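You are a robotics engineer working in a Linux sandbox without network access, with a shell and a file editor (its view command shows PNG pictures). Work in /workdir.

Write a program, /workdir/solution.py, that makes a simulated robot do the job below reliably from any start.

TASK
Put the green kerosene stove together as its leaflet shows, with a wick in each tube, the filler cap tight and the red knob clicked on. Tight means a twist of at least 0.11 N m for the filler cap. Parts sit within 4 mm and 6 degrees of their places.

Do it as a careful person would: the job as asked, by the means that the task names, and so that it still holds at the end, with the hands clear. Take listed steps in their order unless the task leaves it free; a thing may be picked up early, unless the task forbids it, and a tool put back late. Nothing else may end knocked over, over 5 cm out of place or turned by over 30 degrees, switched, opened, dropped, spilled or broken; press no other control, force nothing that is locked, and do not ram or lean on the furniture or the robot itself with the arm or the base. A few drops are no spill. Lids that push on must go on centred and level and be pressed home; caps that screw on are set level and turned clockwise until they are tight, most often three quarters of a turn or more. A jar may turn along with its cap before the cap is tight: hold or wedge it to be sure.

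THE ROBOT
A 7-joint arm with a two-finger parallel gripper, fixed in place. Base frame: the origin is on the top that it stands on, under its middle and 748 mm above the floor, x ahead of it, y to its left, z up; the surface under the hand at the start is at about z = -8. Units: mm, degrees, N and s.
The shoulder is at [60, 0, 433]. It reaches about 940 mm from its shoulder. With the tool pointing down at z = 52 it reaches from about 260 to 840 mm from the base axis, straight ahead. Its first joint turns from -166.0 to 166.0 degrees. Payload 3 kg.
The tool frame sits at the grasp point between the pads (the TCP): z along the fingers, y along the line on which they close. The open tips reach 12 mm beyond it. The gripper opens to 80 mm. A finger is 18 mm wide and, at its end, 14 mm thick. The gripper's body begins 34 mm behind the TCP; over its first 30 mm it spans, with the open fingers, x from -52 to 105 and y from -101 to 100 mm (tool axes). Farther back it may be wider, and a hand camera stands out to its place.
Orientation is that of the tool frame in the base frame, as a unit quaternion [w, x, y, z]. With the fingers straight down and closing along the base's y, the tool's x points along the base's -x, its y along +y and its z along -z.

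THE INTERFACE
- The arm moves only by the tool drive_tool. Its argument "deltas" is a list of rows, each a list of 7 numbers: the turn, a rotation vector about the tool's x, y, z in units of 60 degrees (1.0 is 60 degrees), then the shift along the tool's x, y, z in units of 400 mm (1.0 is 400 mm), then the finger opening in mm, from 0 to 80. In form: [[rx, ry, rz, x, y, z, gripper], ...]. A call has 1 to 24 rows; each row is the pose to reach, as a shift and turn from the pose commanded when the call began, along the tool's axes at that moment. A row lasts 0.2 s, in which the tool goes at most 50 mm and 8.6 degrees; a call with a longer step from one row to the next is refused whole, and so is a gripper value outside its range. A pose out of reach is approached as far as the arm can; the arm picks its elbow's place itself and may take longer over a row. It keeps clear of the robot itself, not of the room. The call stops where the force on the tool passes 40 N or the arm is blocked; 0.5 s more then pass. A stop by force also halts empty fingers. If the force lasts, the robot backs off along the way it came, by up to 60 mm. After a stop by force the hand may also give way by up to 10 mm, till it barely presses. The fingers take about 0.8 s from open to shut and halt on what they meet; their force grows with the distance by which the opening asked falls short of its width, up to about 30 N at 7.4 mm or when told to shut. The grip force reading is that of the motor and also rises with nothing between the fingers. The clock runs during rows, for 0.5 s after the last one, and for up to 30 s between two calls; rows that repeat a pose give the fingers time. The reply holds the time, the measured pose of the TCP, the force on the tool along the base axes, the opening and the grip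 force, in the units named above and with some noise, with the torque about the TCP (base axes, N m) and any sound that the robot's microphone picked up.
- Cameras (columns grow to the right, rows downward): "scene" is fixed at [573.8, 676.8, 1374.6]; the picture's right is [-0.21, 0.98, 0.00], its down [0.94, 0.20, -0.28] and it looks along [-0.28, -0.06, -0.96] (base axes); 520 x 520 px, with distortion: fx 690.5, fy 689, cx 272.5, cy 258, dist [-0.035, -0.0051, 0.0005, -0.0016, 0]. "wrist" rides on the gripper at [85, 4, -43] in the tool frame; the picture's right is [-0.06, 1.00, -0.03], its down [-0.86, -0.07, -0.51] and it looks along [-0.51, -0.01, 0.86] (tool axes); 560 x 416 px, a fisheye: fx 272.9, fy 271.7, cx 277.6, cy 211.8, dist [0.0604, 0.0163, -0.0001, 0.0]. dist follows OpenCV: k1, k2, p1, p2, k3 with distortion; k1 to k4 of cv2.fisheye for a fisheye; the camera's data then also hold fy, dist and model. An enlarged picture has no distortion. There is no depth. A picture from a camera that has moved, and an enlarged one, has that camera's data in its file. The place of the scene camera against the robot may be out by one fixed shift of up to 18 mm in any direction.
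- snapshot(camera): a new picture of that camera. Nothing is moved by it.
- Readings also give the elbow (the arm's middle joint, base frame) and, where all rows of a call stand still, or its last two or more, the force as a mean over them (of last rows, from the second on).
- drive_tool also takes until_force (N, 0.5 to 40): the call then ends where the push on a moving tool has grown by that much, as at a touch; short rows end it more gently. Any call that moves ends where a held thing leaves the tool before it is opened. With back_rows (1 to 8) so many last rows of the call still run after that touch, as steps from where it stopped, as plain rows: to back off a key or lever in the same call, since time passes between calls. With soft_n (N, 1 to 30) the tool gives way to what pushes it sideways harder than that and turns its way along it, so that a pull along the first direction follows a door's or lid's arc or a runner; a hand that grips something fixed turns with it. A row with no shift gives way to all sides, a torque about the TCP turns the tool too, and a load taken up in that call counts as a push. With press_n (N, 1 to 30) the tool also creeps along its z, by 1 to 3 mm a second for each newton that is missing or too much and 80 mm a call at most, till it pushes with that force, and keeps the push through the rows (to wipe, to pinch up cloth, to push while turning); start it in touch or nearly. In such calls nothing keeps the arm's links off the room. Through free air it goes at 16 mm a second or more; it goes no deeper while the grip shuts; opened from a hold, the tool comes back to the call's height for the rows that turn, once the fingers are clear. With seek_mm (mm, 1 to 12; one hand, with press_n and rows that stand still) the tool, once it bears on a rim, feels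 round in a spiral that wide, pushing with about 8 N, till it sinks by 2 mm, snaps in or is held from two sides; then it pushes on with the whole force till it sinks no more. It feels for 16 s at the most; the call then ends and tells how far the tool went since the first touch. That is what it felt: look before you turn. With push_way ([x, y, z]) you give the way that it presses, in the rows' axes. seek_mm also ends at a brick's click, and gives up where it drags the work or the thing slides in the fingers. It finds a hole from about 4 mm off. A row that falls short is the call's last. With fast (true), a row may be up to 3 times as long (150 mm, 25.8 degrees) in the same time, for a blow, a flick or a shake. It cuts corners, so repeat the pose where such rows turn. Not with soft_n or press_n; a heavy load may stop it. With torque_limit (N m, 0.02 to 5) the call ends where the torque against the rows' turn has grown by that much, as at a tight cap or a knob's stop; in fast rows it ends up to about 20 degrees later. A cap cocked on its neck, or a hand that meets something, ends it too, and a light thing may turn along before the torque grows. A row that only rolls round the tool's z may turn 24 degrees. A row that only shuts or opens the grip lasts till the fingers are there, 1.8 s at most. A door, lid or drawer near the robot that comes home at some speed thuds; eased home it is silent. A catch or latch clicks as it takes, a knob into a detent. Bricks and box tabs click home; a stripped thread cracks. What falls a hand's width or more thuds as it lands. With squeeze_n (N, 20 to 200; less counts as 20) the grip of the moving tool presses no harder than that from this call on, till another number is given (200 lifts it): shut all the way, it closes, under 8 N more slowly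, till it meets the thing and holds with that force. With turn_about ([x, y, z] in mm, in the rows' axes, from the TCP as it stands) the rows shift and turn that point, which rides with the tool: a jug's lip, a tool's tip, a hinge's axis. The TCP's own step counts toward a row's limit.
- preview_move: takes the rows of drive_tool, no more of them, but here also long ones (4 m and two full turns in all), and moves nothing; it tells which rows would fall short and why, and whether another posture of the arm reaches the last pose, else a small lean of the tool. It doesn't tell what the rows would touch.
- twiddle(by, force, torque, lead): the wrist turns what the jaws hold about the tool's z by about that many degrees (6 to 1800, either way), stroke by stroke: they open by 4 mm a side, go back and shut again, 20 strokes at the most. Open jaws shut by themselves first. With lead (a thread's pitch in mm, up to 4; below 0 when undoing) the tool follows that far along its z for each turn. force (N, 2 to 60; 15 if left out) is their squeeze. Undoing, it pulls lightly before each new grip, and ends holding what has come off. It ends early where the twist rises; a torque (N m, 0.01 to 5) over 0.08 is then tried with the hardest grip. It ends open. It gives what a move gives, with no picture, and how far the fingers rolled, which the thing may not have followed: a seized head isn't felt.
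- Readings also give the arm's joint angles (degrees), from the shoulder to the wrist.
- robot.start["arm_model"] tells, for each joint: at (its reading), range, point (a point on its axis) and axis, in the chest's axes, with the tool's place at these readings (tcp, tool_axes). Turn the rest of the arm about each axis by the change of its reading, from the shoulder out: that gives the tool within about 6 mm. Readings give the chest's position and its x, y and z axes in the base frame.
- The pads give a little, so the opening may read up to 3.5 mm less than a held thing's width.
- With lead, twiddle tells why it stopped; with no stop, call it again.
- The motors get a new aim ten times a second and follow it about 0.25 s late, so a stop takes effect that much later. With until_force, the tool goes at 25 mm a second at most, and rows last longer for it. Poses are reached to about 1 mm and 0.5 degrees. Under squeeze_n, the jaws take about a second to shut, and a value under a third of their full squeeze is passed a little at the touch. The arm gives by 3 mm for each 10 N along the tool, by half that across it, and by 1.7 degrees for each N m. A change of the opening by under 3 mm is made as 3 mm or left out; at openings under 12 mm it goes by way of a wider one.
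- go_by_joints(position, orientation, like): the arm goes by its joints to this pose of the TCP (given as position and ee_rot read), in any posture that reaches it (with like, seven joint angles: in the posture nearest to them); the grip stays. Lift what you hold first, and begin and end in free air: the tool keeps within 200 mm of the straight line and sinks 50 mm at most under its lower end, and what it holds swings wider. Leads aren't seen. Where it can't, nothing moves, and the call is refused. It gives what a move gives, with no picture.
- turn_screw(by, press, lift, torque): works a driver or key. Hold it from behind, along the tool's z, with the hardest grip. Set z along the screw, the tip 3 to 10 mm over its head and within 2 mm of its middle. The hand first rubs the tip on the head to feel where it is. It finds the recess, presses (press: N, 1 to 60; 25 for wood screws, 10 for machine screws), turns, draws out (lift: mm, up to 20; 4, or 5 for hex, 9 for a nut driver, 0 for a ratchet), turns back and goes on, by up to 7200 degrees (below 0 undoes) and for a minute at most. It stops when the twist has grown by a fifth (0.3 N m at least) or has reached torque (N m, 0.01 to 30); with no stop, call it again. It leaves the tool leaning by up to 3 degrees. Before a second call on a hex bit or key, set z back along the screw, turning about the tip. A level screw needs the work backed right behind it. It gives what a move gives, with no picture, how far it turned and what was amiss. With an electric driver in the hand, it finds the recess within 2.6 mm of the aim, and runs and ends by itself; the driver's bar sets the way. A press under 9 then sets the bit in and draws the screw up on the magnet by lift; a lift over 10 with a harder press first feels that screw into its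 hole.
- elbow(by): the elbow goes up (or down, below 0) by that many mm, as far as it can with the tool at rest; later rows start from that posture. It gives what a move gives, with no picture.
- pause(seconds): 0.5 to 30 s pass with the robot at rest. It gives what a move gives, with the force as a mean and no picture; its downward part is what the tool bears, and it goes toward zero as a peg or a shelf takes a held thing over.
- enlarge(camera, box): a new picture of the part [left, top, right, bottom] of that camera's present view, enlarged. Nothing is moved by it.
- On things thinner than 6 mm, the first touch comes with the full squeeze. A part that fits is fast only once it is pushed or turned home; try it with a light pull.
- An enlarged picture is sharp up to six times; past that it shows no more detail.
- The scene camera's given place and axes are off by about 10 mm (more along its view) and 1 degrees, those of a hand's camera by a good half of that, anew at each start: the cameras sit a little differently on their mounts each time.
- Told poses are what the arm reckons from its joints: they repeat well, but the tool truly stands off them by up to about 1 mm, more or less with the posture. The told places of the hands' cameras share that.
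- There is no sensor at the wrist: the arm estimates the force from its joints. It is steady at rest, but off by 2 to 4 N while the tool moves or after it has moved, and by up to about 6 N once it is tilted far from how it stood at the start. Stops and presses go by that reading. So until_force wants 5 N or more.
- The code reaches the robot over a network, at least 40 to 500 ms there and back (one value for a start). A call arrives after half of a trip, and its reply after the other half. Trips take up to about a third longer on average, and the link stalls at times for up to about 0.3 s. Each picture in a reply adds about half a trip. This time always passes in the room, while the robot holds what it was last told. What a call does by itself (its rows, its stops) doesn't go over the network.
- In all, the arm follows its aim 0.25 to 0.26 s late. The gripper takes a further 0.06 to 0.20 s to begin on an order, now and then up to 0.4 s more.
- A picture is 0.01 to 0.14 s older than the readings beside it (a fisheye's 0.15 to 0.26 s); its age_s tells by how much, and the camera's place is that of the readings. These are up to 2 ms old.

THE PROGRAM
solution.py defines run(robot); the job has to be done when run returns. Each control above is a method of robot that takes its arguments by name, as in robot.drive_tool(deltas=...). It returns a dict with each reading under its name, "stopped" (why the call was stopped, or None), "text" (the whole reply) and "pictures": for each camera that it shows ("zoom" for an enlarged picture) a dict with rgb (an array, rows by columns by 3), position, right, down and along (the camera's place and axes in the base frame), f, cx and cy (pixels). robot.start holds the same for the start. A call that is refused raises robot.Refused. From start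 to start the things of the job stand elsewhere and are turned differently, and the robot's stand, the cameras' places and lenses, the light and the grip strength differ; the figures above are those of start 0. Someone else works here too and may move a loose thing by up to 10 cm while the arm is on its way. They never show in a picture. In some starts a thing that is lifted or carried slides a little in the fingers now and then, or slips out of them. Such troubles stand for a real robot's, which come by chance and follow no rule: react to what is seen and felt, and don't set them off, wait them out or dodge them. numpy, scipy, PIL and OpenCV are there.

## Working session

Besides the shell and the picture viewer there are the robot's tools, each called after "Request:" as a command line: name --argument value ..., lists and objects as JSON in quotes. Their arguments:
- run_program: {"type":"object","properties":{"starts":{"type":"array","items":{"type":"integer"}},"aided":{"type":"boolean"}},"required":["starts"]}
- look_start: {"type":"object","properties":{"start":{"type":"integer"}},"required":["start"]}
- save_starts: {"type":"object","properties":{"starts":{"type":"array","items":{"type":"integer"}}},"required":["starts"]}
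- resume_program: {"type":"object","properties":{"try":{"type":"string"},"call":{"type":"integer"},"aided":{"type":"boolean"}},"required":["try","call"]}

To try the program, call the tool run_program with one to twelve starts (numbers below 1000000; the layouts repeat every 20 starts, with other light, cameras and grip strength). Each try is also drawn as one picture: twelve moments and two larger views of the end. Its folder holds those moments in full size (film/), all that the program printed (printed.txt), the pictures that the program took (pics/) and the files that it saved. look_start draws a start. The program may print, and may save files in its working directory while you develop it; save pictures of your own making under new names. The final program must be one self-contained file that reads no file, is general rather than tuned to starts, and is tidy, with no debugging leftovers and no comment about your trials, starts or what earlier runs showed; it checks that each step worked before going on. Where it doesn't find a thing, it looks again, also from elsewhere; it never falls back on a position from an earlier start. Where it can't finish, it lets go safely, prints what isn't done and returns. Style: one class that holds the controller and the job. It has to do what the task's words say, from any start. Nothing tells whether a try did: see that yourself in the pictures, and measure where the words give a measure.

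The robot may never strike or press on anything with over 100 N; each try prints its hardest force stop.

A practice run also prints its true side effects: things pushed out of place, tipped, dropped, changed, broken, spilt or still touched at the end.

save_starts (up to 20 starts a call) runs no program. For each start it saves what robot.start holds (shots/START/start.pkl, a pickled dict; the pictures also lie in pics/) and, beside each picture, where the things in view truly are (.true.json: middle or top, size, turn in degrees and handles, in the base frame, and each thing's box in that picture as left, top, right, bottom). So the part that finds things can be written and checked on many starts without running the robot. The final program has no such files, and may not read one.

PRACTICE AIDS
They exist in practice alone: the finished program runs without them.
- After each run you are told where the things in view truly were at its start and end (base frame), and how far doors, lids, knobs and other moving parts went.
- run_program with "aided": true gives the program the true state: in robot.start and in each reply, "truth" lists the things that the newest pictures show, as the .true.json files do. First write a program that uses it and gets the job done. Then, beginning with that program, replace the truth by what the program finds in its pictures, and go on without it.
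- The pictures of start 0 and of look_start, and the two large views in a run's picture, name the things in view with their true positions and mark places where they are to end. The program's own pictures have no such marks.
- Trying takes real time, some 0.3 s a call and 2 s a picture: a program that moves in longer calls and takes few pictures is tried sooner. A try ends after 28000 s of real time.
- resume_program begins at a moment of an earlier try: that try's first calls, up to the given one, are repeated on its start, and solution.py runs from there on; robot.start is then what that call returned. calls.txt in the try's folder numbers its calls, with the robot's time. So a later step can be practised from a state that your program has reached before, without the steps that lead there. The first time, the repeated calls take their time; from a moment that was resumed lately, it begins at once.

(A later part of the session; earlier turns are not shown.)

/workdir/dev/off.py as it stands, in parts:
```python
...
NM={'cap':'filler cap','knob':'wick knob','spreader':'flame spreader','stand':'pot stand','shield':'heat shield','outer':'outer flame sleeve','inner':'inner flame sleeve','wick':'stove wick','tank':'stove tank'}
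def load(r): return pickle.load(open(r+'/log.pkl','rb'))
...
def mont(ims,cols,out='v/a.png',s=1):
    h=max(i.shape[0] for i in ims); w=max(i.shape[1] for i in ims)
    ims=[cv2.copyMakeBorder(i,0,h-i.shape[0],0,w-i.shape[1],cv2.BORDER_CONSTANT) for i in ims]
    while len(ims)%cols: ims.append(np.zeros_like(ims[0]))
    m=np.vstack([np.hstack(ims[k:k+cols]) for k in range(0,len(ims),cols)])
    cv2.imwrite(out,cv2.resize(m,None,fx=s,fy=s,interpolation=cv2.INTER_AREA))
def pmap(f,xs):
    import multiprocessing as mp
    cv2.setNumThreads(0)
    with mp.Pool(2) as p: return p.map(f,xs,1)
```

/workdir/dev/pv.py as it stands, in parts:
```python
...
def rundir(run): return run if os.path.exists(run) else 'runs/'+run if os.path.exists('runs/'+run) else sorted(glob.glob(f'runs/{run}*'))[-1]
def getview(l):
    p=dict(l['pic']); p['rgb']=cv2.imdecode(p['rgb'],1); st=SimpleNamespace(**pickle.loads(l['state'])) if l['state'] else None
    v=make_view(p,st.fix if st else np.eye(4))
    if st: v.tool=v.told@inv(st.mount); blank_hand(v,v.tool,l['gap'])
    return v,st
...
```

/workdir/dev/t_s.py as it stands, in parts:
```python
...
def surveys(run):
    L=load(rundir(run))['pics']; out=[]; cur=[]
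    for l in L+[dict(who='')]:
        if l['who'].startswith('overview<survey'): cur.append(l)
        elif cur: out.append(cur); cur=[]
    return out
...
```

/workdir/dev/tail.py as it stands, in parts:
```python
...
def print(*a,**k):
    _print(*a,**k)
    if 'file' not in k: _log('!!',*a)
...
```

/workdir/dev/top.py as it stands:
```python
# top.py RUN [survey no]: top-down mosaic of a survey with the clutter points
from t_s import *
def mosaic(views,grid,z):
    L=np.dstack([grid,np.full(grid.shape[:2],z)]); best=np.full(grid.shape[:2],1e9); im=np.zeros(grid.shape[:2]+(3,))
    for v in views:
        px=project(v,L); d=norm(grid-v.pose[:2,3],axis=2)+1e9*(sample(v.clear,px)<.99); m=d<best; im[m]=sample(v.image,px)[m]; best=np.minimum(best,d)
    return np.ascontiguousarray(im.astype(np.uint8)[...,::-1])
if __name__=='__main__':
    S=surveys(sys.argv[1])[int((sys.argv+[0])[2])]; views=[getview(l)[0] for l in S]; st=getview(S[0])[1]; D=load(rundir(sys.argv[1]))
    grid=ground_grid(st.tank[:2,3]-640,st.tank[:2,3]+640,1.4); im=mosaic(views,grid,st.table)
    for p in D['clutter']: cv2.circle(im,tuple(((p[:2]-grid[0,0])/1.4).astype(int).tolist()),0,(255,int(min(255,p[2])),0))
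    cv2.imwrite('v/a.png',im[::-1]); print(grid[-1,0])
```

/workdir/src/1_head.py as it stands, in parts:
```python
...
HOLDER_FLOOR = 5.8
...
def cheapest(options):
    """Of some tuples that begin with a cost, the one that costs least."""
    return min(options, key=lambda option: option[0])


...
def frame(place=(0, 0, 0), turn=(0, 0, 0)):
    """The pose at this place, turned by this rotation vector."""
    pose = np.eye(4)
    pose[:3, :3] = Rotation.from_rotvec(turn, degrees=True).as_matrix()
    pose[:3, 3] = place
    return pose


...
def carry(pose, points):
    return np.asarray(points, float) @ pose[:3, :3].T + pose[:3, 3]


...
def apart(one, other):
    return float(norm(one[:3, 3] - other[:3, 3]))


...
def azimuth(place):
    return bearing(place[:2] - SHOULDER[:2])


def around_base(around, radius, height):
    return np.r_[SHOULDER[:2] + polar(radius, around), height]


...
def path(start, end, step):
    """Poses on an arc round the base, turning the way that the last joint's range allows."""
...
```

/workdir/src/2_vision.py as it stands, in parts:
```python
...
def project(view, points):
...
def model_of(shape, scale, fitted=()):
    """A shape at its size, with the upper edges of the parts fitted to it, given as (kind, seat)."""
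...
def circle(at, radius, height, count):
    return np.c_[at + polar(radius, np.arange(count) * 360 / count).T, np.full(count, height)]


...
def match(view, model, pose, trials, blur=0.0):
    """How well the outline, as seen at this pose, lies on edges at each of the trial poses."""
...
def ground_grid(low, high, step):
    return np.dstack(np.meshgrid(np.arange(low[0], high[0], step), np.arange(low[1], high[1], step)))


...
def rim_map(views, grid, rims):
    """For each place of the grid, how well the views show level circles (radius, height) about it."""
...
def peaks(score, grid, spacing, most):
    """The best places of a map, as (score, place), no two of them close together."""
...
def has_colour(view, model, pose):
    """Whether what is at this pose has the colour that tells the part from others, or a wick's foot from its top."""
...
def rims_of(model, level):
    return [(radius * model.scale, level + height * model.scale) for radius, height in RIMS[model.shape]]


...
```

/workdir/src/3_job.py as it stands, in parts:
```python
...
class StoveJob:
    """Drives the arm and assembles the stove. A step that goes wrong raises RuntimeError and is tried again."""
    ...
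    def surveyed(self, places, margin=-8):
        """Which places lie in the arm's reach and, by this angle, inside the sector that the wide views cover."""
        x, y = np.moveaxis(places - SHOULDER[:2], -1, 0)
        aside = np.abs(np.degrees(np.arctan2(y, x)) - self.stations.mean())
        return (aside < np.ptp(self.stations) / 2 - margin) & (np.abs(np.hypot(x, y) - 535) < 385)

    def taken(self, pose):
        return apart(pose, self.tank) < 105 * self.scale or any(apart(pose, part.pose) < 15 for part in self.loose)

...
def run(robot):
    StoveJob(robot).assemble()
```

```bash
cd /workdir && python - <<'E'
import pickle,glob,numpy as np
for s in range(20):
    try: d=pickle.load(open(f'shots/{s}/start.pkl','rb'))
    except Exception as e: continue
    print(s,d['position'],d['joint angles'],d['elbow'],np.round(d['pictures']['scene']['position']))
E
grep -h -B1 'follow<go_by_joints' runs/024_start{41,44,55,59}/dev.txt | sed 's/ F \[[^]]*\] Mz [-0-9.]* g [0-9. ]*//' | cut -c1-150 | head -40
```

```text
0 [46.6, 450.5, 302.1] [68.6, -5.2, 23.3, 145.6, 3.3, 39.1, 89.4] [46.9, 56.0, 755.0] [ 574.  677. 1375.]
1 [-83.2, 540.2, 326.3] [126.2, 9.9, -21.8, 123.3, 5.0, 47.6, 101.4] [7.9, 123.0, 730.9] [ 482.  805. 1381.]
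2 [327.9, 286.7, 332.6] [45.6, -18.5, 1.4, 154.5, 0.7, 44.0, 46.3] [43.0, -14.0, 759.1] [  27.  910. 1016.]
3 [475.2, 238.8, 332.5] [27.8, -3.7, 2.2, 138.9, 0.2, 44.8, 29.8] [112.9, 30.9, 753.9] [ 840.  380. 1358.]
4 [497.7, 238.2, 301.2] [28.3, 2.6, 0.3, 136.6, 0.0, 40.7, 28.6] [145.0, 46.0, 745.0] [ 424.  637. 1076.]
5 [49.2, 520.2, 339.5] [91.5, 2.1, -0.4, 130.6, 0.0, 47.3, 91.2] [58.0, 94.1, 746.2] [1193.  636.  875.]
6 [113.6, 387.5, 259.7] [76.5, -7.8, 6.0, 157.7, 1.6, 30.1, 81.0] [60.9, 39.0, 756.8] [ 304.  762. 1078.]
7 [24.6, 385.6, 278.2] [54.8, -15.2, 43.4, 157.3, 18.2, 35.3, 82.1] [-0.9, 11.9, 754.1] [423. 643. 984.]
8 [548.0, 10.8, 328.6] [19.9, -2.0, -18.7, 137.4, -0.9, 44.5, 1.8] [132.1, -2.0, 752.1] [ 778.  442. 1055.]
9 [420.6, 155.2, 320.1] [21.9, -16.7, 1.5, 155.1, 0.7, 41.8, 22.8] [48.0, -1.7, 758.8] [ 616.  611. 1050.]
10 [515.0, 219.6, 346.0] [24.8, -0.9, 1.0, 133.2, 0.0, 47.7, 25.8] [130.2, 34.0, 749.9] [ 852. 1054.  620.]
11 [449.6, 263.4, 343.1] [31.1, -6.2, 2.9, 139.9, 0.5, 46.4, 33.6] [99.1, 28.0, 755.9] [ 576.  711. 1075.]
12 [480.8, 65.0, 338.9] [6.7, -13.3, 2.2, 148.4, 0.7, 44.8, 8.3] [67.3, 4.1, 759.9] [ 719.  530. 1063.]
13 [21.6, 546.6, 288.3] [115.4, 12.0, -21.5, 127.0, 6.7, 41.9, 89.3] [27.1, 140.0, 725.9] [ 648.  572. 1085.]
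14 [249.5, -338.9, 364.6] [-60.1, -22.8, -0.7, 153.0, -0.4, 49.9, -60.5] [36.0, 40.1, 756.0] [ 592. -795.  741.]
15 [58.9, 429.5, 271.2] [68.5, -4.1, 22.0, 150.6, 2.9, 33.2, 88.0] [50.9, 60.9, 754.0] [ 575.  703. 1327.]
16 [306.5, 415.8, 322.9] [58.0, -2.0, 1.4, 138.6, 0.1, 43.5, 59.2] [95.9, 61.0, 751.9] [866. 851. 701.]
17 [330.9, 385.6, 347.8] [51.5, -6.5, 3.5, 139.5, 0.5, 47.1, 54.6] [84.9, 38.9, 756.0] [821. 578. 999.]
18 [304.9, 312.9, 292.3] [49.9, -12.0, 2.1, 155.6, 0.8, 36.4, 51.4] [67.0, 12.9, 758.8] [ 457.  820. 1035.]
19 [88.2, 540.2, 311.3] [87.4, 7.9, -0.4, 127.6, 0.1, 44.6, 86.9] [66.1, 124.9, 735.1] [ 412.  750. 1040.]
40 t65 go_by_joints<swing<hover go_by_joints [-93.6 477.8 461.4] h108el739,-3 j102,6,6,-1,94,0
43 t67 follow<go_by_joints<swing  [-214.   518.4  452.4] h118el658,-12 j112,32,9,-3,114,2
46 t70 follow<go_by_joints<swing  [-247.4  396.3  461.5] h128el737,-30 j82,9,49,-5,94,4
49 t73 follow<go_by_joints<swing  [-375.5  393.5  452. ] h138el632,-82 j104,43,54,-24,118,17
--
384 t877 go_by_joints<swing<hover go_by_joints [-93.8 477.5 462.1] h108el739,-3 j101,6,7,-0,94,0
387 t879 follow<go_by_joints<swing  [-214.2  518.5  451.4] h118el658,-12 j112,32,9,-4,114,2
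390 t882 follow<go_by_joints<swing  [-247.5  395.9  461.8] h128el737,-32 j79,9,52,-6,94,5
393 t885 follow<go_by_joints<swing  [-374.9  393.3  451. ] h138el632,-83 j104,43,54,-24,118,17
--
401 t925 go_by_joints<swing<hover go_by_joints [296.6 494.8 354.6] h64el711,-2 j63,17,2,-0,80,0
404 t928 follow<go_by_joints<swing  [149.2 643.6 339.1] h82el507,-3 j79,62,8,-6,123,2 out of reach, approached as far as the arm can: row 7 (row 7: th
--
40 t66 go_by_joints<swing<hover go_by_joints [-136.1  462.2  467.5] h112el739,-0 j112,6,0,0,94,0
43 t69 follow<go_by_joints<swing  [-260.5  492.3  455.9] h123el654,-37 j105,34,26,-10,115,8
46 t72 follow<go_by_joints<swing  [-283.2  366.5  466.8] h133el730,-71 j67,16,74,-12,96,11
49 t74 follow<go_by_joints<swing  [-409.3  353.2  456.4] h143el611,-103 j105,50,68,-33,122,23
52 t85 follow<go_by_joints<swing  [-355.5  312.6  399.8] h164el638,-234 j58,52,100,-53,78,16
--
39 t67 go_by_joints<swing<hover go_by_joints [-116.4  472.4  464.6] h110el741,-1 j107,5,4,-0,91,0
42 t70 follow<go_by_joints<swing  [-238.9  508.   455. ] h120el663,-22 j110,31,15,-5,111,4
45 t74 follow<go_by_joints<swing  [-267.4  383.3  465.1] h130el724,-95 j58,21,82,-16,94,15
48 t76 follow<go_by_joints<swing  [-395.1  375.2  454.7] h140el630,-96 j103,45,61,-28,117,20
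51 t87 follow<go_by_joints<swing  [-341.   330.9  400.8] h162el674,-202 j53,43,99,-45,71,10
--
43 t67 go_by_joints<swing<hover go_by_joints [-166.3  439.3  459.8] h116el734,-6 j110,8,8,-0,99,2
46 t70 follow<go_by_joints<swing  [-288.7  461.7  451.8] h127el635,-50 j105,39,35,-15,122,11
--
402 t896 go_by_joints<swing<hover go_by_joints [-166.4  440.1  460.4] h117el733,-4 j112,8,6,-1,100,1
405 t899 follow<go_by_joints<swing  [-289.2  462.4  452.2] h126el636,-48 j106,39,34,-13,122,11
--
   FALLEN [243.9 295.5 103.3] #105 outer q0.61 [262.4 242.9 116.5] tilt 123 err [ 371.4 -463.1   76.5] tilt 0
426 t987 follow<go_by_joints<swing  [104.1 689.1 352. ] h86el502,-4 j82,64,15,-12,116,4 out of reach, approached as far as the arm can: row 9 (row 9: 
429 t988 follow<go_by_joints<swing  [ 93.4 690.2 351.8] h87el491,-0 j83,66,15,-12,117,3 out of reach, approached as far as the arm can: row 1 (row 1: 
431 t992 go_by_joints<swing<hover go_by_joints [-64.7 568.6 378.6] h102el726,0 j103,11,-0,0,63,1
434 t994 follow<go_by_joints<swing  [-249.5  639.1  358.8] h115el495,-1 j115,64,4,-3,112,2 out of reach, approached as far as the arm can: row 6 (row 
```

```bash
cd /workdir && cat dev/t_s.py; cat > dev/t_53.py <<'E'
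from t_s import *
S=surveys('024_start53')[0]; views=[getview(l)[0] for l in S]; st=getview(S[0])[1]
m=model_of('cap',st.scale); P=np.array([530,582.]); grid=ground_grid(P-700,P+400,2.0)
R=rim_map(views,grid,rims_of(m,st.table))
for s,p in peaks(R,grid,15,40):
    pose=frame(np.r_[p,st.table]); near=sorted(views,key=lambda v:apart(v.pose,pose))[:4]
    if s>0.3 or norm(p-P)<10: print('%.2f'%s,p,np.array([match(v,m,pose,[pose])[0] for v in near]),[int(has_colour(v,m,pose)) for v in near],'TRUE'*int(norm(p-P)<10))
pose=frame(np.r_[P,st.table]); near=sorted(views,key=lambda v:apart(v.pose,pose))[:8]
mont([cv2.resize(cv2.getRectSubPix(v.lens['rgb'],(70,70),tuple(project(v,pose[:3,3]).tolist()))[...,::-1],None,fx=3,fy=3,interpolation=cv2.INTER_CUBIC) for v in near],4)
print(R[np.unravel_index(norm(grid-P,axis=2).argmin(),R.shape)])
E
python dev/t_53.py; grep -n "cap .*\[5[23]" runs/024_start53/dev.txt | head -5 | cut -c1-150
```

```text
from pv import *
def surveys(run):
    L=load(rundir(run))['pics']; out=[]; cur=[]
    for l in L+[dict(who='')]:
        if l['who'].startswith('overview<survey'): cur.append(l)
        elif cur: out.append(cur); cur=[]
    return out
if __name__=='__main__':
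  ims=[]
  for run,n,kind,true in (('018_start22',0,'inner',(-130,790)),('018_start30',1,'stand',(290,476))):
    S=surveys(run)[n]; views=[getview(l)[0] for l in S]; st=getview(S[0])[1]
    grid=ground_grid(st.tank[:2,3]-640,st.tank[:2,3]+640,2.0); m=model_of(kind,st.scale)
    sc=rim_map(views,grid,rims_of(m,st.table))
    for s,p in peaks(sc,grid,15,6):
        pose=frame(np.r_[p,st.table]); near=sorted(views,key=lambda v:apart(v.pose,pose))[:4]
        print(kind,round(s,2),p,np.array([match(v,m,pose,[pose])[0] for v in near]))
    print('true',sc[norm(grid-true,axis=2)<6].max())
    pose=frame(np.r_[true,st.table]); v=min(views,key=lambda v:apart(v.pose,pose)); ims.append(cv2.resize(v.lens['rgb'][...,::-1],None,fx=1.3,fy=1.3))
  mont(ims,2)
0.55 [582. 368.] [0.73 0.72 0.7  0.73] [0, 0, 0, 0] 
0.51 [882. 114.] [0.5  0.   0.   0.56] [1, 1, 1, 1] 
0.50 [792.  74.] [0.34 0.35 0.51 0.55] [1, 1, 1, 1] 
0.46 [526. 580.] [0.62 0.   0.52 0.  ] [1, 1, 1, 1] TRUE
0.45 [928.   6.] [0.55 0.55 0.53 0.44] [1, 1, 1, 1] 
0.44 [862. 152.] [0.35 0.   0.   0.38] [0, 1, 1, 0] 
0.41 [134. 484.] [0.47 0.48 0.51 0.28] [1, 1, 1, 1] 
0.39 [606.  30.] [0.72 0.69 0.75 0.57] [1, 1, 1, 1] 
0.39 [704. 290.] [0.42 0.44 0.41 0.36] [1, 1, 1, 1] 
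0.38 [98. -2.] [0. 0. 0. 0.] [0, 0, 0, 0] 
0.38 [894.  72.] [0.35 0.45 0.43 0.3 ] [0, 0, 0, 0] 
0.37 [124. 496.] [0.46 0.61 0.25 0.31] [1, 1, 1, 1] 
0.37 [ 636. -118.] [0.08 0.07 0.07 0.06] [0, 0, 0, 0] 
0.35 [776.  76.] [0.32 0.41 0.38 0.35] [1, 1, 1, 1] 
0.35 [836. -14.] [0.44 0.32 0.33 0.  ] [0, 0, 0, 1] 
0.35 [ 928. -118.] [0.26 0.   0.   0.23] [1, 0, 1, 0] 
0.35 [928. -84.] [0.21 0.07 0.22 0.  ] [0, 0, 0, 1] 
0.34 [812. -54.] [0.42 0.32 0.31 0.3 ] [0, 0, 0, 0] 
0.34 [296. 278.] [0.32 0.43 0.45 0.27] [1, 1, 1, 1] 
0.34 [708. 274.] [0.34 0.41 0.36 0.32] [1, 1, 1, 1] 
0.34 [866. 112.] [0.34 0.   0.   0.38] [1, 1, 1, 1] 
0.34 [214. 380.] [0.38 0.23 0.48 0.43] [1, 1, 1, 1] 
0.34 [-170.  230.] [0.16 0.11 0.26 0.2 ] [1, 1, 1, 1] 
0.34 [228. 366.] [0.35 0.37 0.33 0.26] [1, 1, 1, 1] 
0.33 [94. 14.] [0. 0. 0. 0.] [0, 0, 0, 0] 
0.33 [82. 28.] [0. 0. 0. 0.] [0, 0, 0, 0] 
0.32 [ 82. -96.] [0.   0.   0.   0.44] [0, 0, 0, 1] 
0.32 [856. 124.] [0.26 0.   0.   0.26] [0, 1, 1, 0] 
0.32 [-148.  210.] [0.33 0.11 0.34 0.32] [1, 1, 1, 1] 
0.32 [108. 500.] [0.15 0.2  0.31 0.35] [1, 1, 1, 1] 
0.32 [332. 684.] [0.31 0.   0.   0.29] [1, 1, 1, 1] 
0.32 [-114.  224.] [0.25 0.31 0.28 0.28] [0, 0, 0, 0] 
0.31 [714. -48.] [0.42 0.34 0.4  0.37] [1, 1, 1, 1] 
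0.31 [306. 266.] [0.53 0.52 0.49 0.23] [1, 1, 1, 1] 
0.31 [ 58. 196.] [0.17 0.18 0.35 0.29] [0, 0, 1, 0] 
0.30 [380. 642.] [0.17 0.43 0.39 0.21] [1, 1, 1, 1] 
0.3866817
709:   FALLEN [552.3 315.8  -5. ] #327 cap q0.37 [520.7 353.9  39.8] tilt 61 err [  -9.3 -228.1   37.8] tilt 0
```

View /workdir/v/a.png

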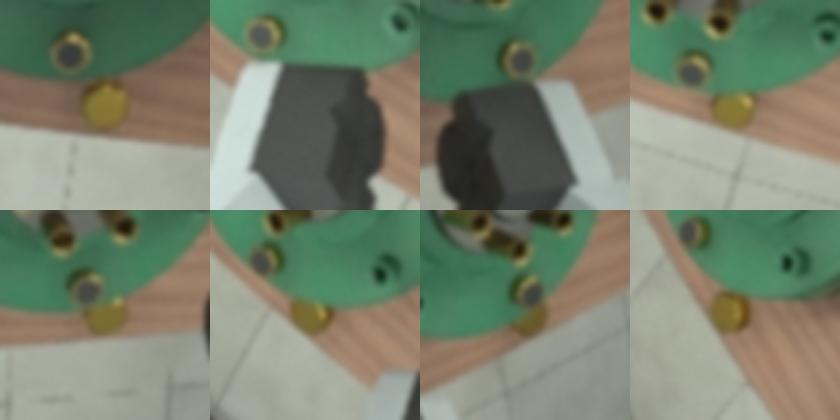

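```bash
cd /workdir && cat > dev/t_h.py <<'E'
from t_s import *
def one(run):
    try: S=surveys(run)[0]
    except Exception: return []
    views=[getview(l)[0] for l in S]; st=getview(S[0])[1]
    if not .8<st.scale<1.2: return []
    j=StoveJob.__new__(StoveJob); vars(j).update(vars(st)); j.stations=azimuth(st.tank[:3,3])+np.arange(-80,61,10); j.loose=[]
    rim=np.array([around_base(a+more,960,0) for a in j.stations for more in (-20,0,20)]); grid=ground_grid(rim.min(0),rim.max(0),2.0); out=[]
    T=[t for l in S for t in l['pic']['truth']]
    for kind in ("stand","shield","outer","inner","wick","spreader","knob","cap"):
        m=model_of("stored wick" if kind=="wick" else kind,st.scale); level=st.table+HOLDER_FLOOR*st.scale*(kind=="wick"); H=[]
        P=np.array([t['centre'][:2] for t in T if t['name']==NM[kind]])
        for s,p in peaks(rim_map(views,grid,rims_of(m,level))*j.surveyed(grid),grid,15,24):
            pose=frame(np.r_[p,level]); near=sorted(views,key=lambda v:apart(v.pose,pose))[:8]
            H.append((s,norm(P-p,axis=1).min()<12,j.taken(pose),apart(pose,st.tank),np.array([match(v,m,pose,[pose])[0] for v in near]),np.array([has_colour(v,m,pose) for v in near])))
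        j.loose+=[SimpleNamespace(pose=frame(np.r_[p,level])) for p in P]
        out.append((run[5:],kind,H))
    return out
if __name__=='__main__': pickle.dump(sum(pmap(one,sorted(glob.glob('runs/019*')+glob.glob('runs/02[34]*'))),[]),open('/tmp/h.pkl','wb'))
E
time python dev/t_h.py
```

```text
Still running in the background as job /tmp/bash_jobs.1000/a2b970a834ab (pid 8284).
```

View /workdir/runs/024_start41/film.png

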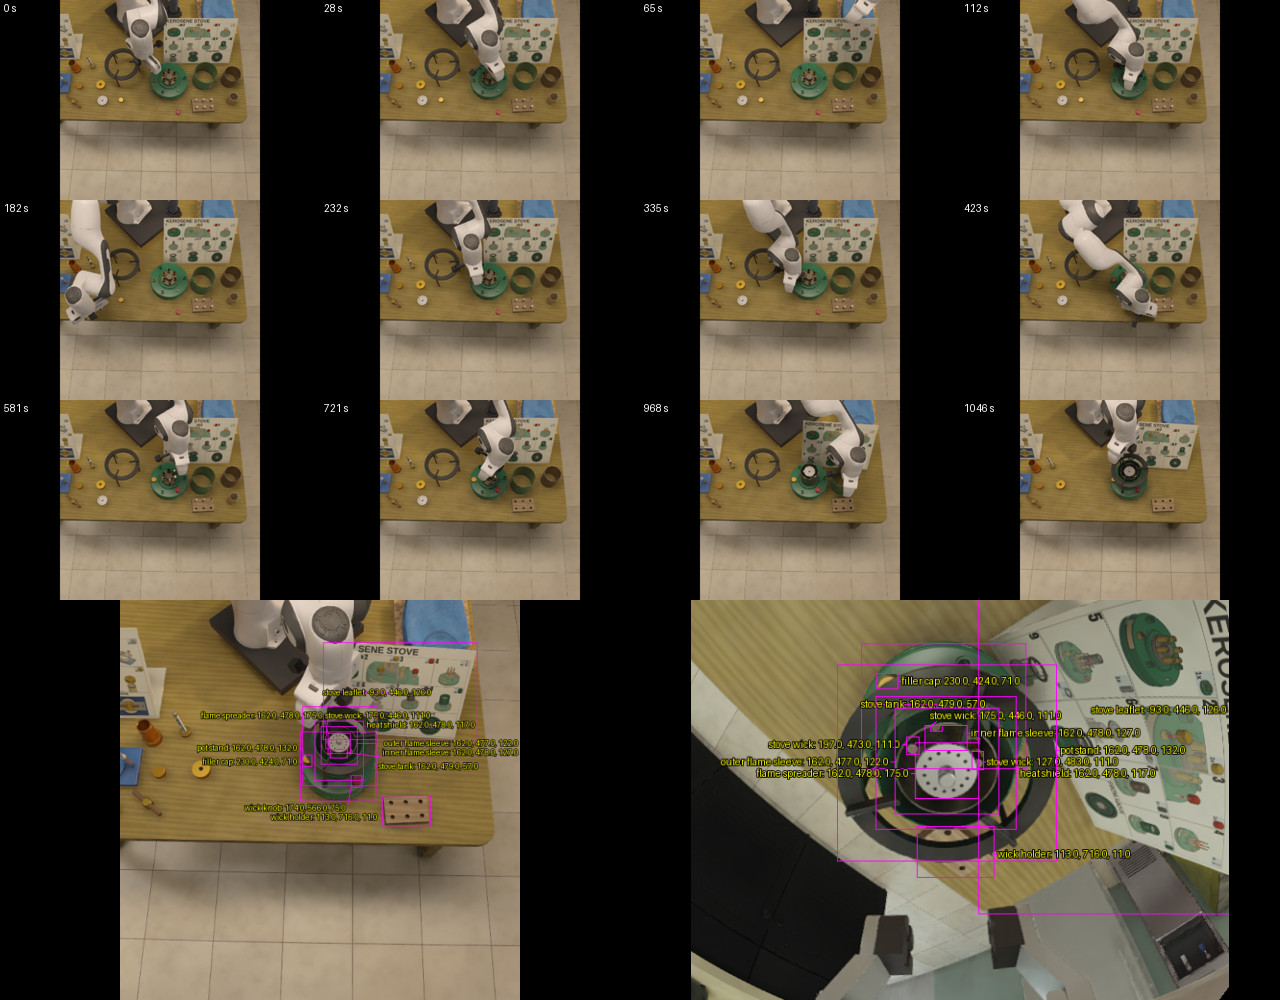

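```bash
cd /workdir && sed -n 390,404p runs/024_start41/dev.txt | cut -c1-420 | grep -v '#'
```

```text
  > plan_grip inner cost 5.3 strain 1.8 turn 99 tilt 14 slant 14
294 t697 follow<fly<take  [-11.3 792.6 170.1] h-125 F [ 1.  -0.7 -0.9] Mz -0.11 g 60.5 0.1 el515,-16 j89,61,11,-26,46,-124
295 t698 follow<fly<take  [-27.3 805.2 169.8] h-120 F [ 0.8 -1.8  0.5] Mz -0.04 g 60.5 0.1 el499,-16 j90,64,12,-26,47,-129
297 t701 follow<feel<lower  [-26.  805.7 119.9] h-120 F [ 0.3 -0.7  1.2] Mz 0.04 g 60.5 0.1 el462,-15 j91,70,12,-27,45,-128
299 t705 follow<feel<lower  [-26.3 805.6  79.6] h-120 F [ 0.8 -1.1  0.7] Mz 0.02 g 60.5 0.0 el423,-11 j91,77,12,-27,45,-130
300 t707 grip<take<pick  [-26.3 805.7  79.8] h-120 F [ 0.7 -1.3  0.8] Mz 0.02 g 46.4 29.0 el423,-11 j91,77,12,-27,45,-130
301 t709 follow<rise<take  [-26.4 805.6 109.9] h-120 F [ 0.  -0.8 -1.4] Mz -0.07 g 46.4 29.0 el452,-14 j91,72,12,-27,46,-129
  > plan_turn cost 0.0
302 t713 follow<fly<place  [110.2 615.8 195.9] h-179 F [ 0.  -0.9  0. ] Mz -0.14 g 46.5 28.7 el660,17 j91,31,-3,-20,38,-77 stopped in row 17: the force on the tool passed its limit at
!! inner sleeve: the hand was stopped on its way
303 t715 follow<rise<withdraw  [109.7 615.5 226. ] h-179 F [ 0.   1.  -2.6] Mz -0.07 g 46.4 29.1 el674,15 j90,28,-2,-20,41,-78
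304 t717 follow<fly<withdraw  [109.7 615.7 300.2] h-179 F [-0.3 -0.9 -1.4] Mz -0.25 g 46.4 29.5 el700,10 j89,20,-0,-18,49,-80
  > plan_turn cost 0.0
```

```bash
cd /workdir && cat > dev/mv.py <<'E'
# mv.py RUN.. : when things that are not held moved (from the truth)
from pv import *
for run in sys.argv[1:]:
    L=load(rundir(run))['pics']; last={}
    for i,l in enumerate(L):
        st=SimpleNamespace(**pickle.loads(l['state'])) if l['state'] else None
        for t in l['pic'].get('truth') or []:
            n=t['name']; c=np.array(t['centre'])
            if n=='stove wick': continue
            held=st and st.load and NM[st.load.kind]==n
            if n in last and norm(c-last[n][0])>3.5 and not held and not last[n][2]: print(run[-7:],n,'calls %d-%d'%(last[n][1],l['call']),last[n][0],c-last[n][0],'tilt',t['tilt'])
            last[n]=(c,l['call'],held)
E
python dev/mv.py 024_start41; grep -n "^302" runs/024_start41/calls.txt
```

```text
start41 folded t-shirt calls 50-50 [-421.  336.   39.] [  4.  -7. -20.] tilt 0
start41 heat shield calls 58-62 [ -5. 604.  56.] [29. 10.  0.] tilt 0
start41 filler cap calls 99-154 [230. 425.  75.] [ 0. -1. -4.] tilt 0
start41 folded t-shirt calls 50-394 [-417.  329.   19.] [-4.  7. 20.] tilt 0
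start41 folded t-shirt calls 394-394 [-421.  336.   39.] [  4.  -7. -20.] tilt 0
start41 stove leaflet calls 391-397 [-119.  430.  126.] [26. 16.  0.] tilt 0
302:302 720.7 s drive_tool
```

```bash
cd /workdir && awk '($1>=46&&$1<=63)||($1>=389&&$1<=400)' runs/024_start41/dev.txt | grep -v '#' | sed 's/ Mz [-0-9.]* g [0-9. ]*/ /; s/  */ /g' | cut -c1-250; python dev/mv.py 024_start{44,50,54,55,56,57,58,59,60} | grep -v 't-shirt\|filler cap'
```

```text
46 t70 follow<go_by_joints<swing [-247.4 396.3 461.5] h128 F [-0.8 1.9 -0.2] el737,-30 j82,9,49,-5,94,4
49 t73 follow<go_by_joints<swing [-375.5 393.5 452. ] h138 F [-0.3 0.7 -0.8] el632,-82 j104,43,54,-24,118,17
51 t88 follow<fly<inspect [-91.5 496.5 287.4] h107 F [-1.1 -0.6 1.5] el730,-61 j50,14,57,-17,41,12
52 t92 follow<fly<inspect [155.6 444.4 263.3] h78 F [-1.2 1. 0.4] el747,-6 j29,2,48,-2,33,1
54 t102 follow<fly<inspect [307. 217.3 270.5] h78 F [-0.1 0.9 -0.2] el751,67 j15,-23,32,22,34,-52
56 t112 follow<fly<inspect [161.9 505.8 159.6] h120 F [ 1.8 -1.4 -0.8] el671,-104 j38,31,37,-39,30,-14
57 t115 follow<fly<inspect [ 1. 598.5 200.8] h138 F [ 1. -0.4 0. ] el644,-118 j54,38,43,-38,43,-18
59 t122 follow<swing<fly [ 1.5 598.7 380.3] h138 F [-1.3 -1.1 -0.8] el712,-80 j43,21,57,-20,60,-29
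60 t124 go_by_joints<swing<fly go_by_joints [ 8.7 517.2 400.3] h130 F [0. 1.2 0.3] el753,4 j81,-3,15,1,56,-35
61 t128 follow<fly<inspect [-109.4 703.9 201.2] h138 F [ 0.4 -1.7 -0.1] el585,-36 j92,48,14,-13,51,-28
63 t133 follow<fly<inspect [-117.1 717.6 201.3] h-102 F [ 1.3 -0.5 -1.2] el553,-79 j80,56,34,-33,58,-139
390 t882 follow<go_by_joints<swing [-247.5 395.9 461.8] h128 F [-0.8 0.9 -0.2] el737,-32 j79,9,52,-6,94,5
393 t885 follow<go_by_joints<swing [-374.9 393.3 451. ] h138 F [-0.4 1.4 -1.3] el632,-83 j104,43,54,-24,118,17
395 t900 follow<fly<inspect [-87. 485.8 244.1] h108 F [-1.1 -1. -1.1] el717,-80 j53,18,52,-25,36,17
396 t904 follow<fly<inspect [152.8 424.4 339.1] h78 F [-1. 0.7 0.4] el753,65 j33,-16,45,16,47,-12
398 t915 follow<fly<inspect [306.7 217.4 270.5] h78 F [-0.4 1.5 0.3] el753,57 j18,-23,28,18,34,-50
400 t923 follow<swing<hover [345. 250.9 380.1] h78 F [-1.3 -0.7 -0.3] el746,70 j15,-29,26,15,54,-49
start50 outer flame sleeve calls 323-333 [303. 662.  41.] [-463. 1058. -741.] tilt 90
start54 heat shield calls 47-50 [576. 100.  59.] [24. 64.  0.] tilt 0
start56 heat shield calls 55-57 [428. 445.  50.] [ 56. -16.   0.] tilt 0
start56 heat shield calls 212-218 [484. 429.  50.] [-4. -2.  0.] tilt 0
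start56 heat shield calls 350-355 [480. 427.  50.] [-23. -27.   0.] tilt 0
start57 stove tank calls 46-49 [530. 327.  49.] [-51.   0.   0.] tilt 0
start58 pot stand calls 68-71 [403. 225.  70.] [-16. -49.   0.] tilt 0
start59 pot stand calls 50-52 [311. 157.  60.] [-55.  82.   0.] tilt 0
start59 outer flame sleeve calls 365-374 [-111.  702.   40.] [2. 4. 0.] tilt 0
```

```bash
cd /workdir && cat dev/t_b.py; python - <<'E'
import sys; sys.path.insert(0,'dev')
from pv import *
D=load('runs/024_start41'); C=D['clutter']
t=[t for l in D['pics'] for t in l['pic'].get('truth') or [] if t['name']=='stove leaflet']; print(t[0]); print(t[-1])
B=frame(t[0]['centre'],(0,0,t[0]['yaw'])); L=carry(inv(B),C); L[:,2]=C[:,2]
L=L[(np.abs(L[:,1])<120)&(np.abs(L[:,0])<300)]
for x in range(-260,260,40):
    s=L[(L[:,0]>=x)&(L[:,0]<x+40)]
    if len(s): print(x,s[s[:,2].argmax()])
E
```

```text
from top import *
def one(a):
    run,n=a.split(':'); S=surveys(run)[int(n)]; views=[getview(l)[0] for l in S]; st=getview(S[0])[1]; stations=azimuth(st.tank[:3,3])+np.arange(-80,61,10)
    cf='dev/cases/cl_%s_%s.npy'%(run,n)
    if not os.path.exists(cf):
        rim = np.array([around_base(around + more, 960, 0) for around in stations for more in (-20, 0, 20)]); g=ground_grid(rim.min(0), rim.max(0), 2.0)
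        np.save(cf,relief(views,g,st.table))
    C=np.load(cf); t=time.time(); B=with_boards(C,st.table)[len(C):]; t=time.time()-t
    T=[t for l in load(rundir(run))['pics'][:25] for t in l['pic']['truth'] or [] if 'leaflet' in t['name']]; T={t['name']:t for t in T}; out=a+' %.1fs'%t
    for t in T.values():
        F=frame((*t['centre'][:2],st.table),(0,0,t['yaw'])); L=carry(inv(F),B); L=L[norm(L[:,:2],axis=1)<330]
        out+=' | %s %s '%(t['name'][:5],np.int32(t['size']))+(str(np.int32([L[:,0].min(),L[:,0].max(),L[:,2].max()])) if len(L) else 'none')
    return out
print('\n'.join(pmap(one,sys.argv[1:])))
{'name': 'stove leaflet', 'centre': [-119.0, 430.0, 126.0], 'size': [406.0, 186.0, 257.0], 'yaw': 138.0, 'tilt': 0, 'foot_top_z': [-2.0, 255.0]}
{'name': 'stove leaflet', 'centre': [-93.0, 446.0, 126.0], 'size': [406.0, 186.0, 257.0], 'yaw': 133.0, 'tilt': 0, 'foot_top_z': [-2.0, 255.0]}
-260 [-239.08   61.08   83.36]
-220 [-209.34   34.03  218.36]
-180 [-154.05   62.29  253.36]
-140 [-137.1    61.4   253.36]
-100 [-91.91  59.03 253.36]
-60 [-38.39  53.39 253.36]
-20 [-10.74  40.62 238.36]
20 [ 32.37  52.52 253.36]
60 [ 79.65  35.88 228.36]
100 [132.58  18.94 198.36]
140 [159.64  -5.13 163.36]
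180 [182.53  -0.67 163.36]
```

```bash
cd /workdir && cat > /tmp/r.py <<'E'
import pickle,numpy as np
R=pickle.load(open('/tmp/h.pkl','rb'))
def ev(name,f,top):
    bad=[]; tot=0
    for run,kind,H in R:
        S=sorted([(-f(*h),h[1]) for h in H[:top] if not h[2]]); r=[k for k,s in enumerate(S) if s[1]]; r=r[0] if r else 99; tot+=min(r,8)
        if r>=2: bad.append('%s:%s:%d'%(run[2:].replace('_start','_'),kind,r))
    print(name,tot,' '.join(bad))
ev('old',lambda s,t,k,d,m,c:s+np.mean((m+c/2)[:4]),12)
ev('top3of7',lambda s,t,k,d,m,c:s+np.mean(np.sort((m+c/2)[:7])[-3:]),24)
ev('top3of6 prior',lambda s,t,k,d,m,c:s+np.mean(np.sort((m+c/2)[:6])[-3:])-max(0,d-400)/600,24)
ev('top2of4 prior',lambda s,t,k,d,m,c:s+np.mean(np.sort((m+c/2)[:4])[-2:])-max(0,d-400)/600,24)
ev('top3of6 lin',lambda s,t,k,d,m,c:s+np.mean(np.sort((m+c/2)[:6])[-3:])-d/2000,24)
print(max(h[3] for _,_,H in R for h in H if h[1]), max([k for k,h in enumerate(H) if h[1]][0] for _,_,H in R))
E
python /tmp/r.py; python dev/t_b.py 024_start41:0 024_start41:1 024_start44:0 024_start55:0 024_start58:0 024_start58:1 024_start59:0 024_start59:1 024_start60:0 024_start53:0 024_start54:0 024_start56:0
```

```text
old 27 9_12:cap:2 9_13:cap:4 9_34:cap:2 9_9:cap:2 4_53:cap:7 4_55:cap:2
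top3of7 28 9_12:cap:2 9_13:cap:2 9_34:cap:3 9_9:cap:2 4_41:cap:2 4_53:cap:4 4_55:cap:2
top3of6 prior 2 
top2of4 prior 4 
top3of6 lin 5 
479.0140129384802 5
024_start41:0 0.5s | stove [406 186 257] [-231  226  271] | press [406 186 257] [-26 236 254]
024_start41:1 0.5s | stove [406 186 257] none | press [406 186 257] [-23 235 250]
024_start44:0 0.3s | stove [406 186 256] [-236  221  271]
024_start55:0 0.5s | stove [400 184 253] [-227  224  266] | press [400 184 253] [-24 225 236]
024_start58:0 0.5s | stove [415 190 262] [-240  218  281] | press [415 190 262] none
024_start58:1 0.5s | stove [415 190 262] [-244  212  281] | press [415 190 262] [-173  236  280]
024_start59:0 0.6s | stove [411 188 260] [-235  224  276] | press [411 188 260] [-170  238  276]
024_start59:1 0.6s | stove [411 188 260] [-322  231  276] | press [411 188 260] [-173  237  278]
024_start60:0 0.5s | stove [406 186 256] [-239  220  271]
024_start53:0 0.5s | stove [409 188 259] [-229  225  272] | press [409 188 259] [-108  217  271]
024_start54:0 0.6s | stove [392 180 247] [-225  212  261] | press [392 180 247] [-69 230 241]
024_start56:0 0.6s | stove [409 188 259] [-324  223  275]
```

```bash
cd /workdir && python - <<'E'
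import sys; sys.path.insert(0,'dev')
from pv import *
ims=[]
for n in (0,1):
    C=np.load('dev/cases/cl_024_start41_%d.npy'%n); im=np.zeros((560,640,3),np.uint8)
    col=cv2.applyColorMap(np.uint8(np.clip(C[:,2]*0.9,0,255))[:,None],cv2.COLORMAP_JET)[:,0]
    for p,c in zip(C,col): cv2.circle(im,(int((p[0]+700)/2.5),int((950-p[1])/2.5)),1,c.tolist(),-1)
    ims.append(im); rest=C[C[:,2]>40]
    while len(tall := rest[rest[:, 2] > 170]) > 60:
        middle = tall[KDTree(tall).query_ball_point(tall, 150, return_length=True).argmax()]
        close = norm(rest[:, :2] - middle[:2], axis=1) < 330; print(n,middle,close.sum(),len(tall)); near,rest=rest[close],rest[~close]; planes=[]
        for heading, lean in product(range(360), range(10, 30, 2)):
            board = frame(middle, (0, 0, heading)) @ frame(turn=(0, lean, 0))
            counts, depths = np.histogram((near - middle) @ board[:3, 0], 20, (-40, 40))
            counts = np.convolve(counts, (1, 2, 1), "same")
            planes.append((-counts.max(), board @ frame((depths[counts.argmax()] + 2, 0, 0)),heading,lean))
        b=cheapest(planes); local = carry(inv(b[1]), near); print('  ',b[0],b[2:],((np.abs(local[:, 0]) < 8) & (near[:, 2] > 125)).sum())
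mont(ims,2)
E
```

```text
0 [-94.2  368.63 213.36] 2173 531
   -1345 (228, 28) 519
0 [ 481.8  -179.37  173.36] 1166 162
   -921 (228, 28) 279
1 [161.98 424.19 173.36] 1697 760
   -238 (19, 28) 150
1 [ 481.98 -179.81  173.36] 1194 217
   -980 (227, 28) 295
```

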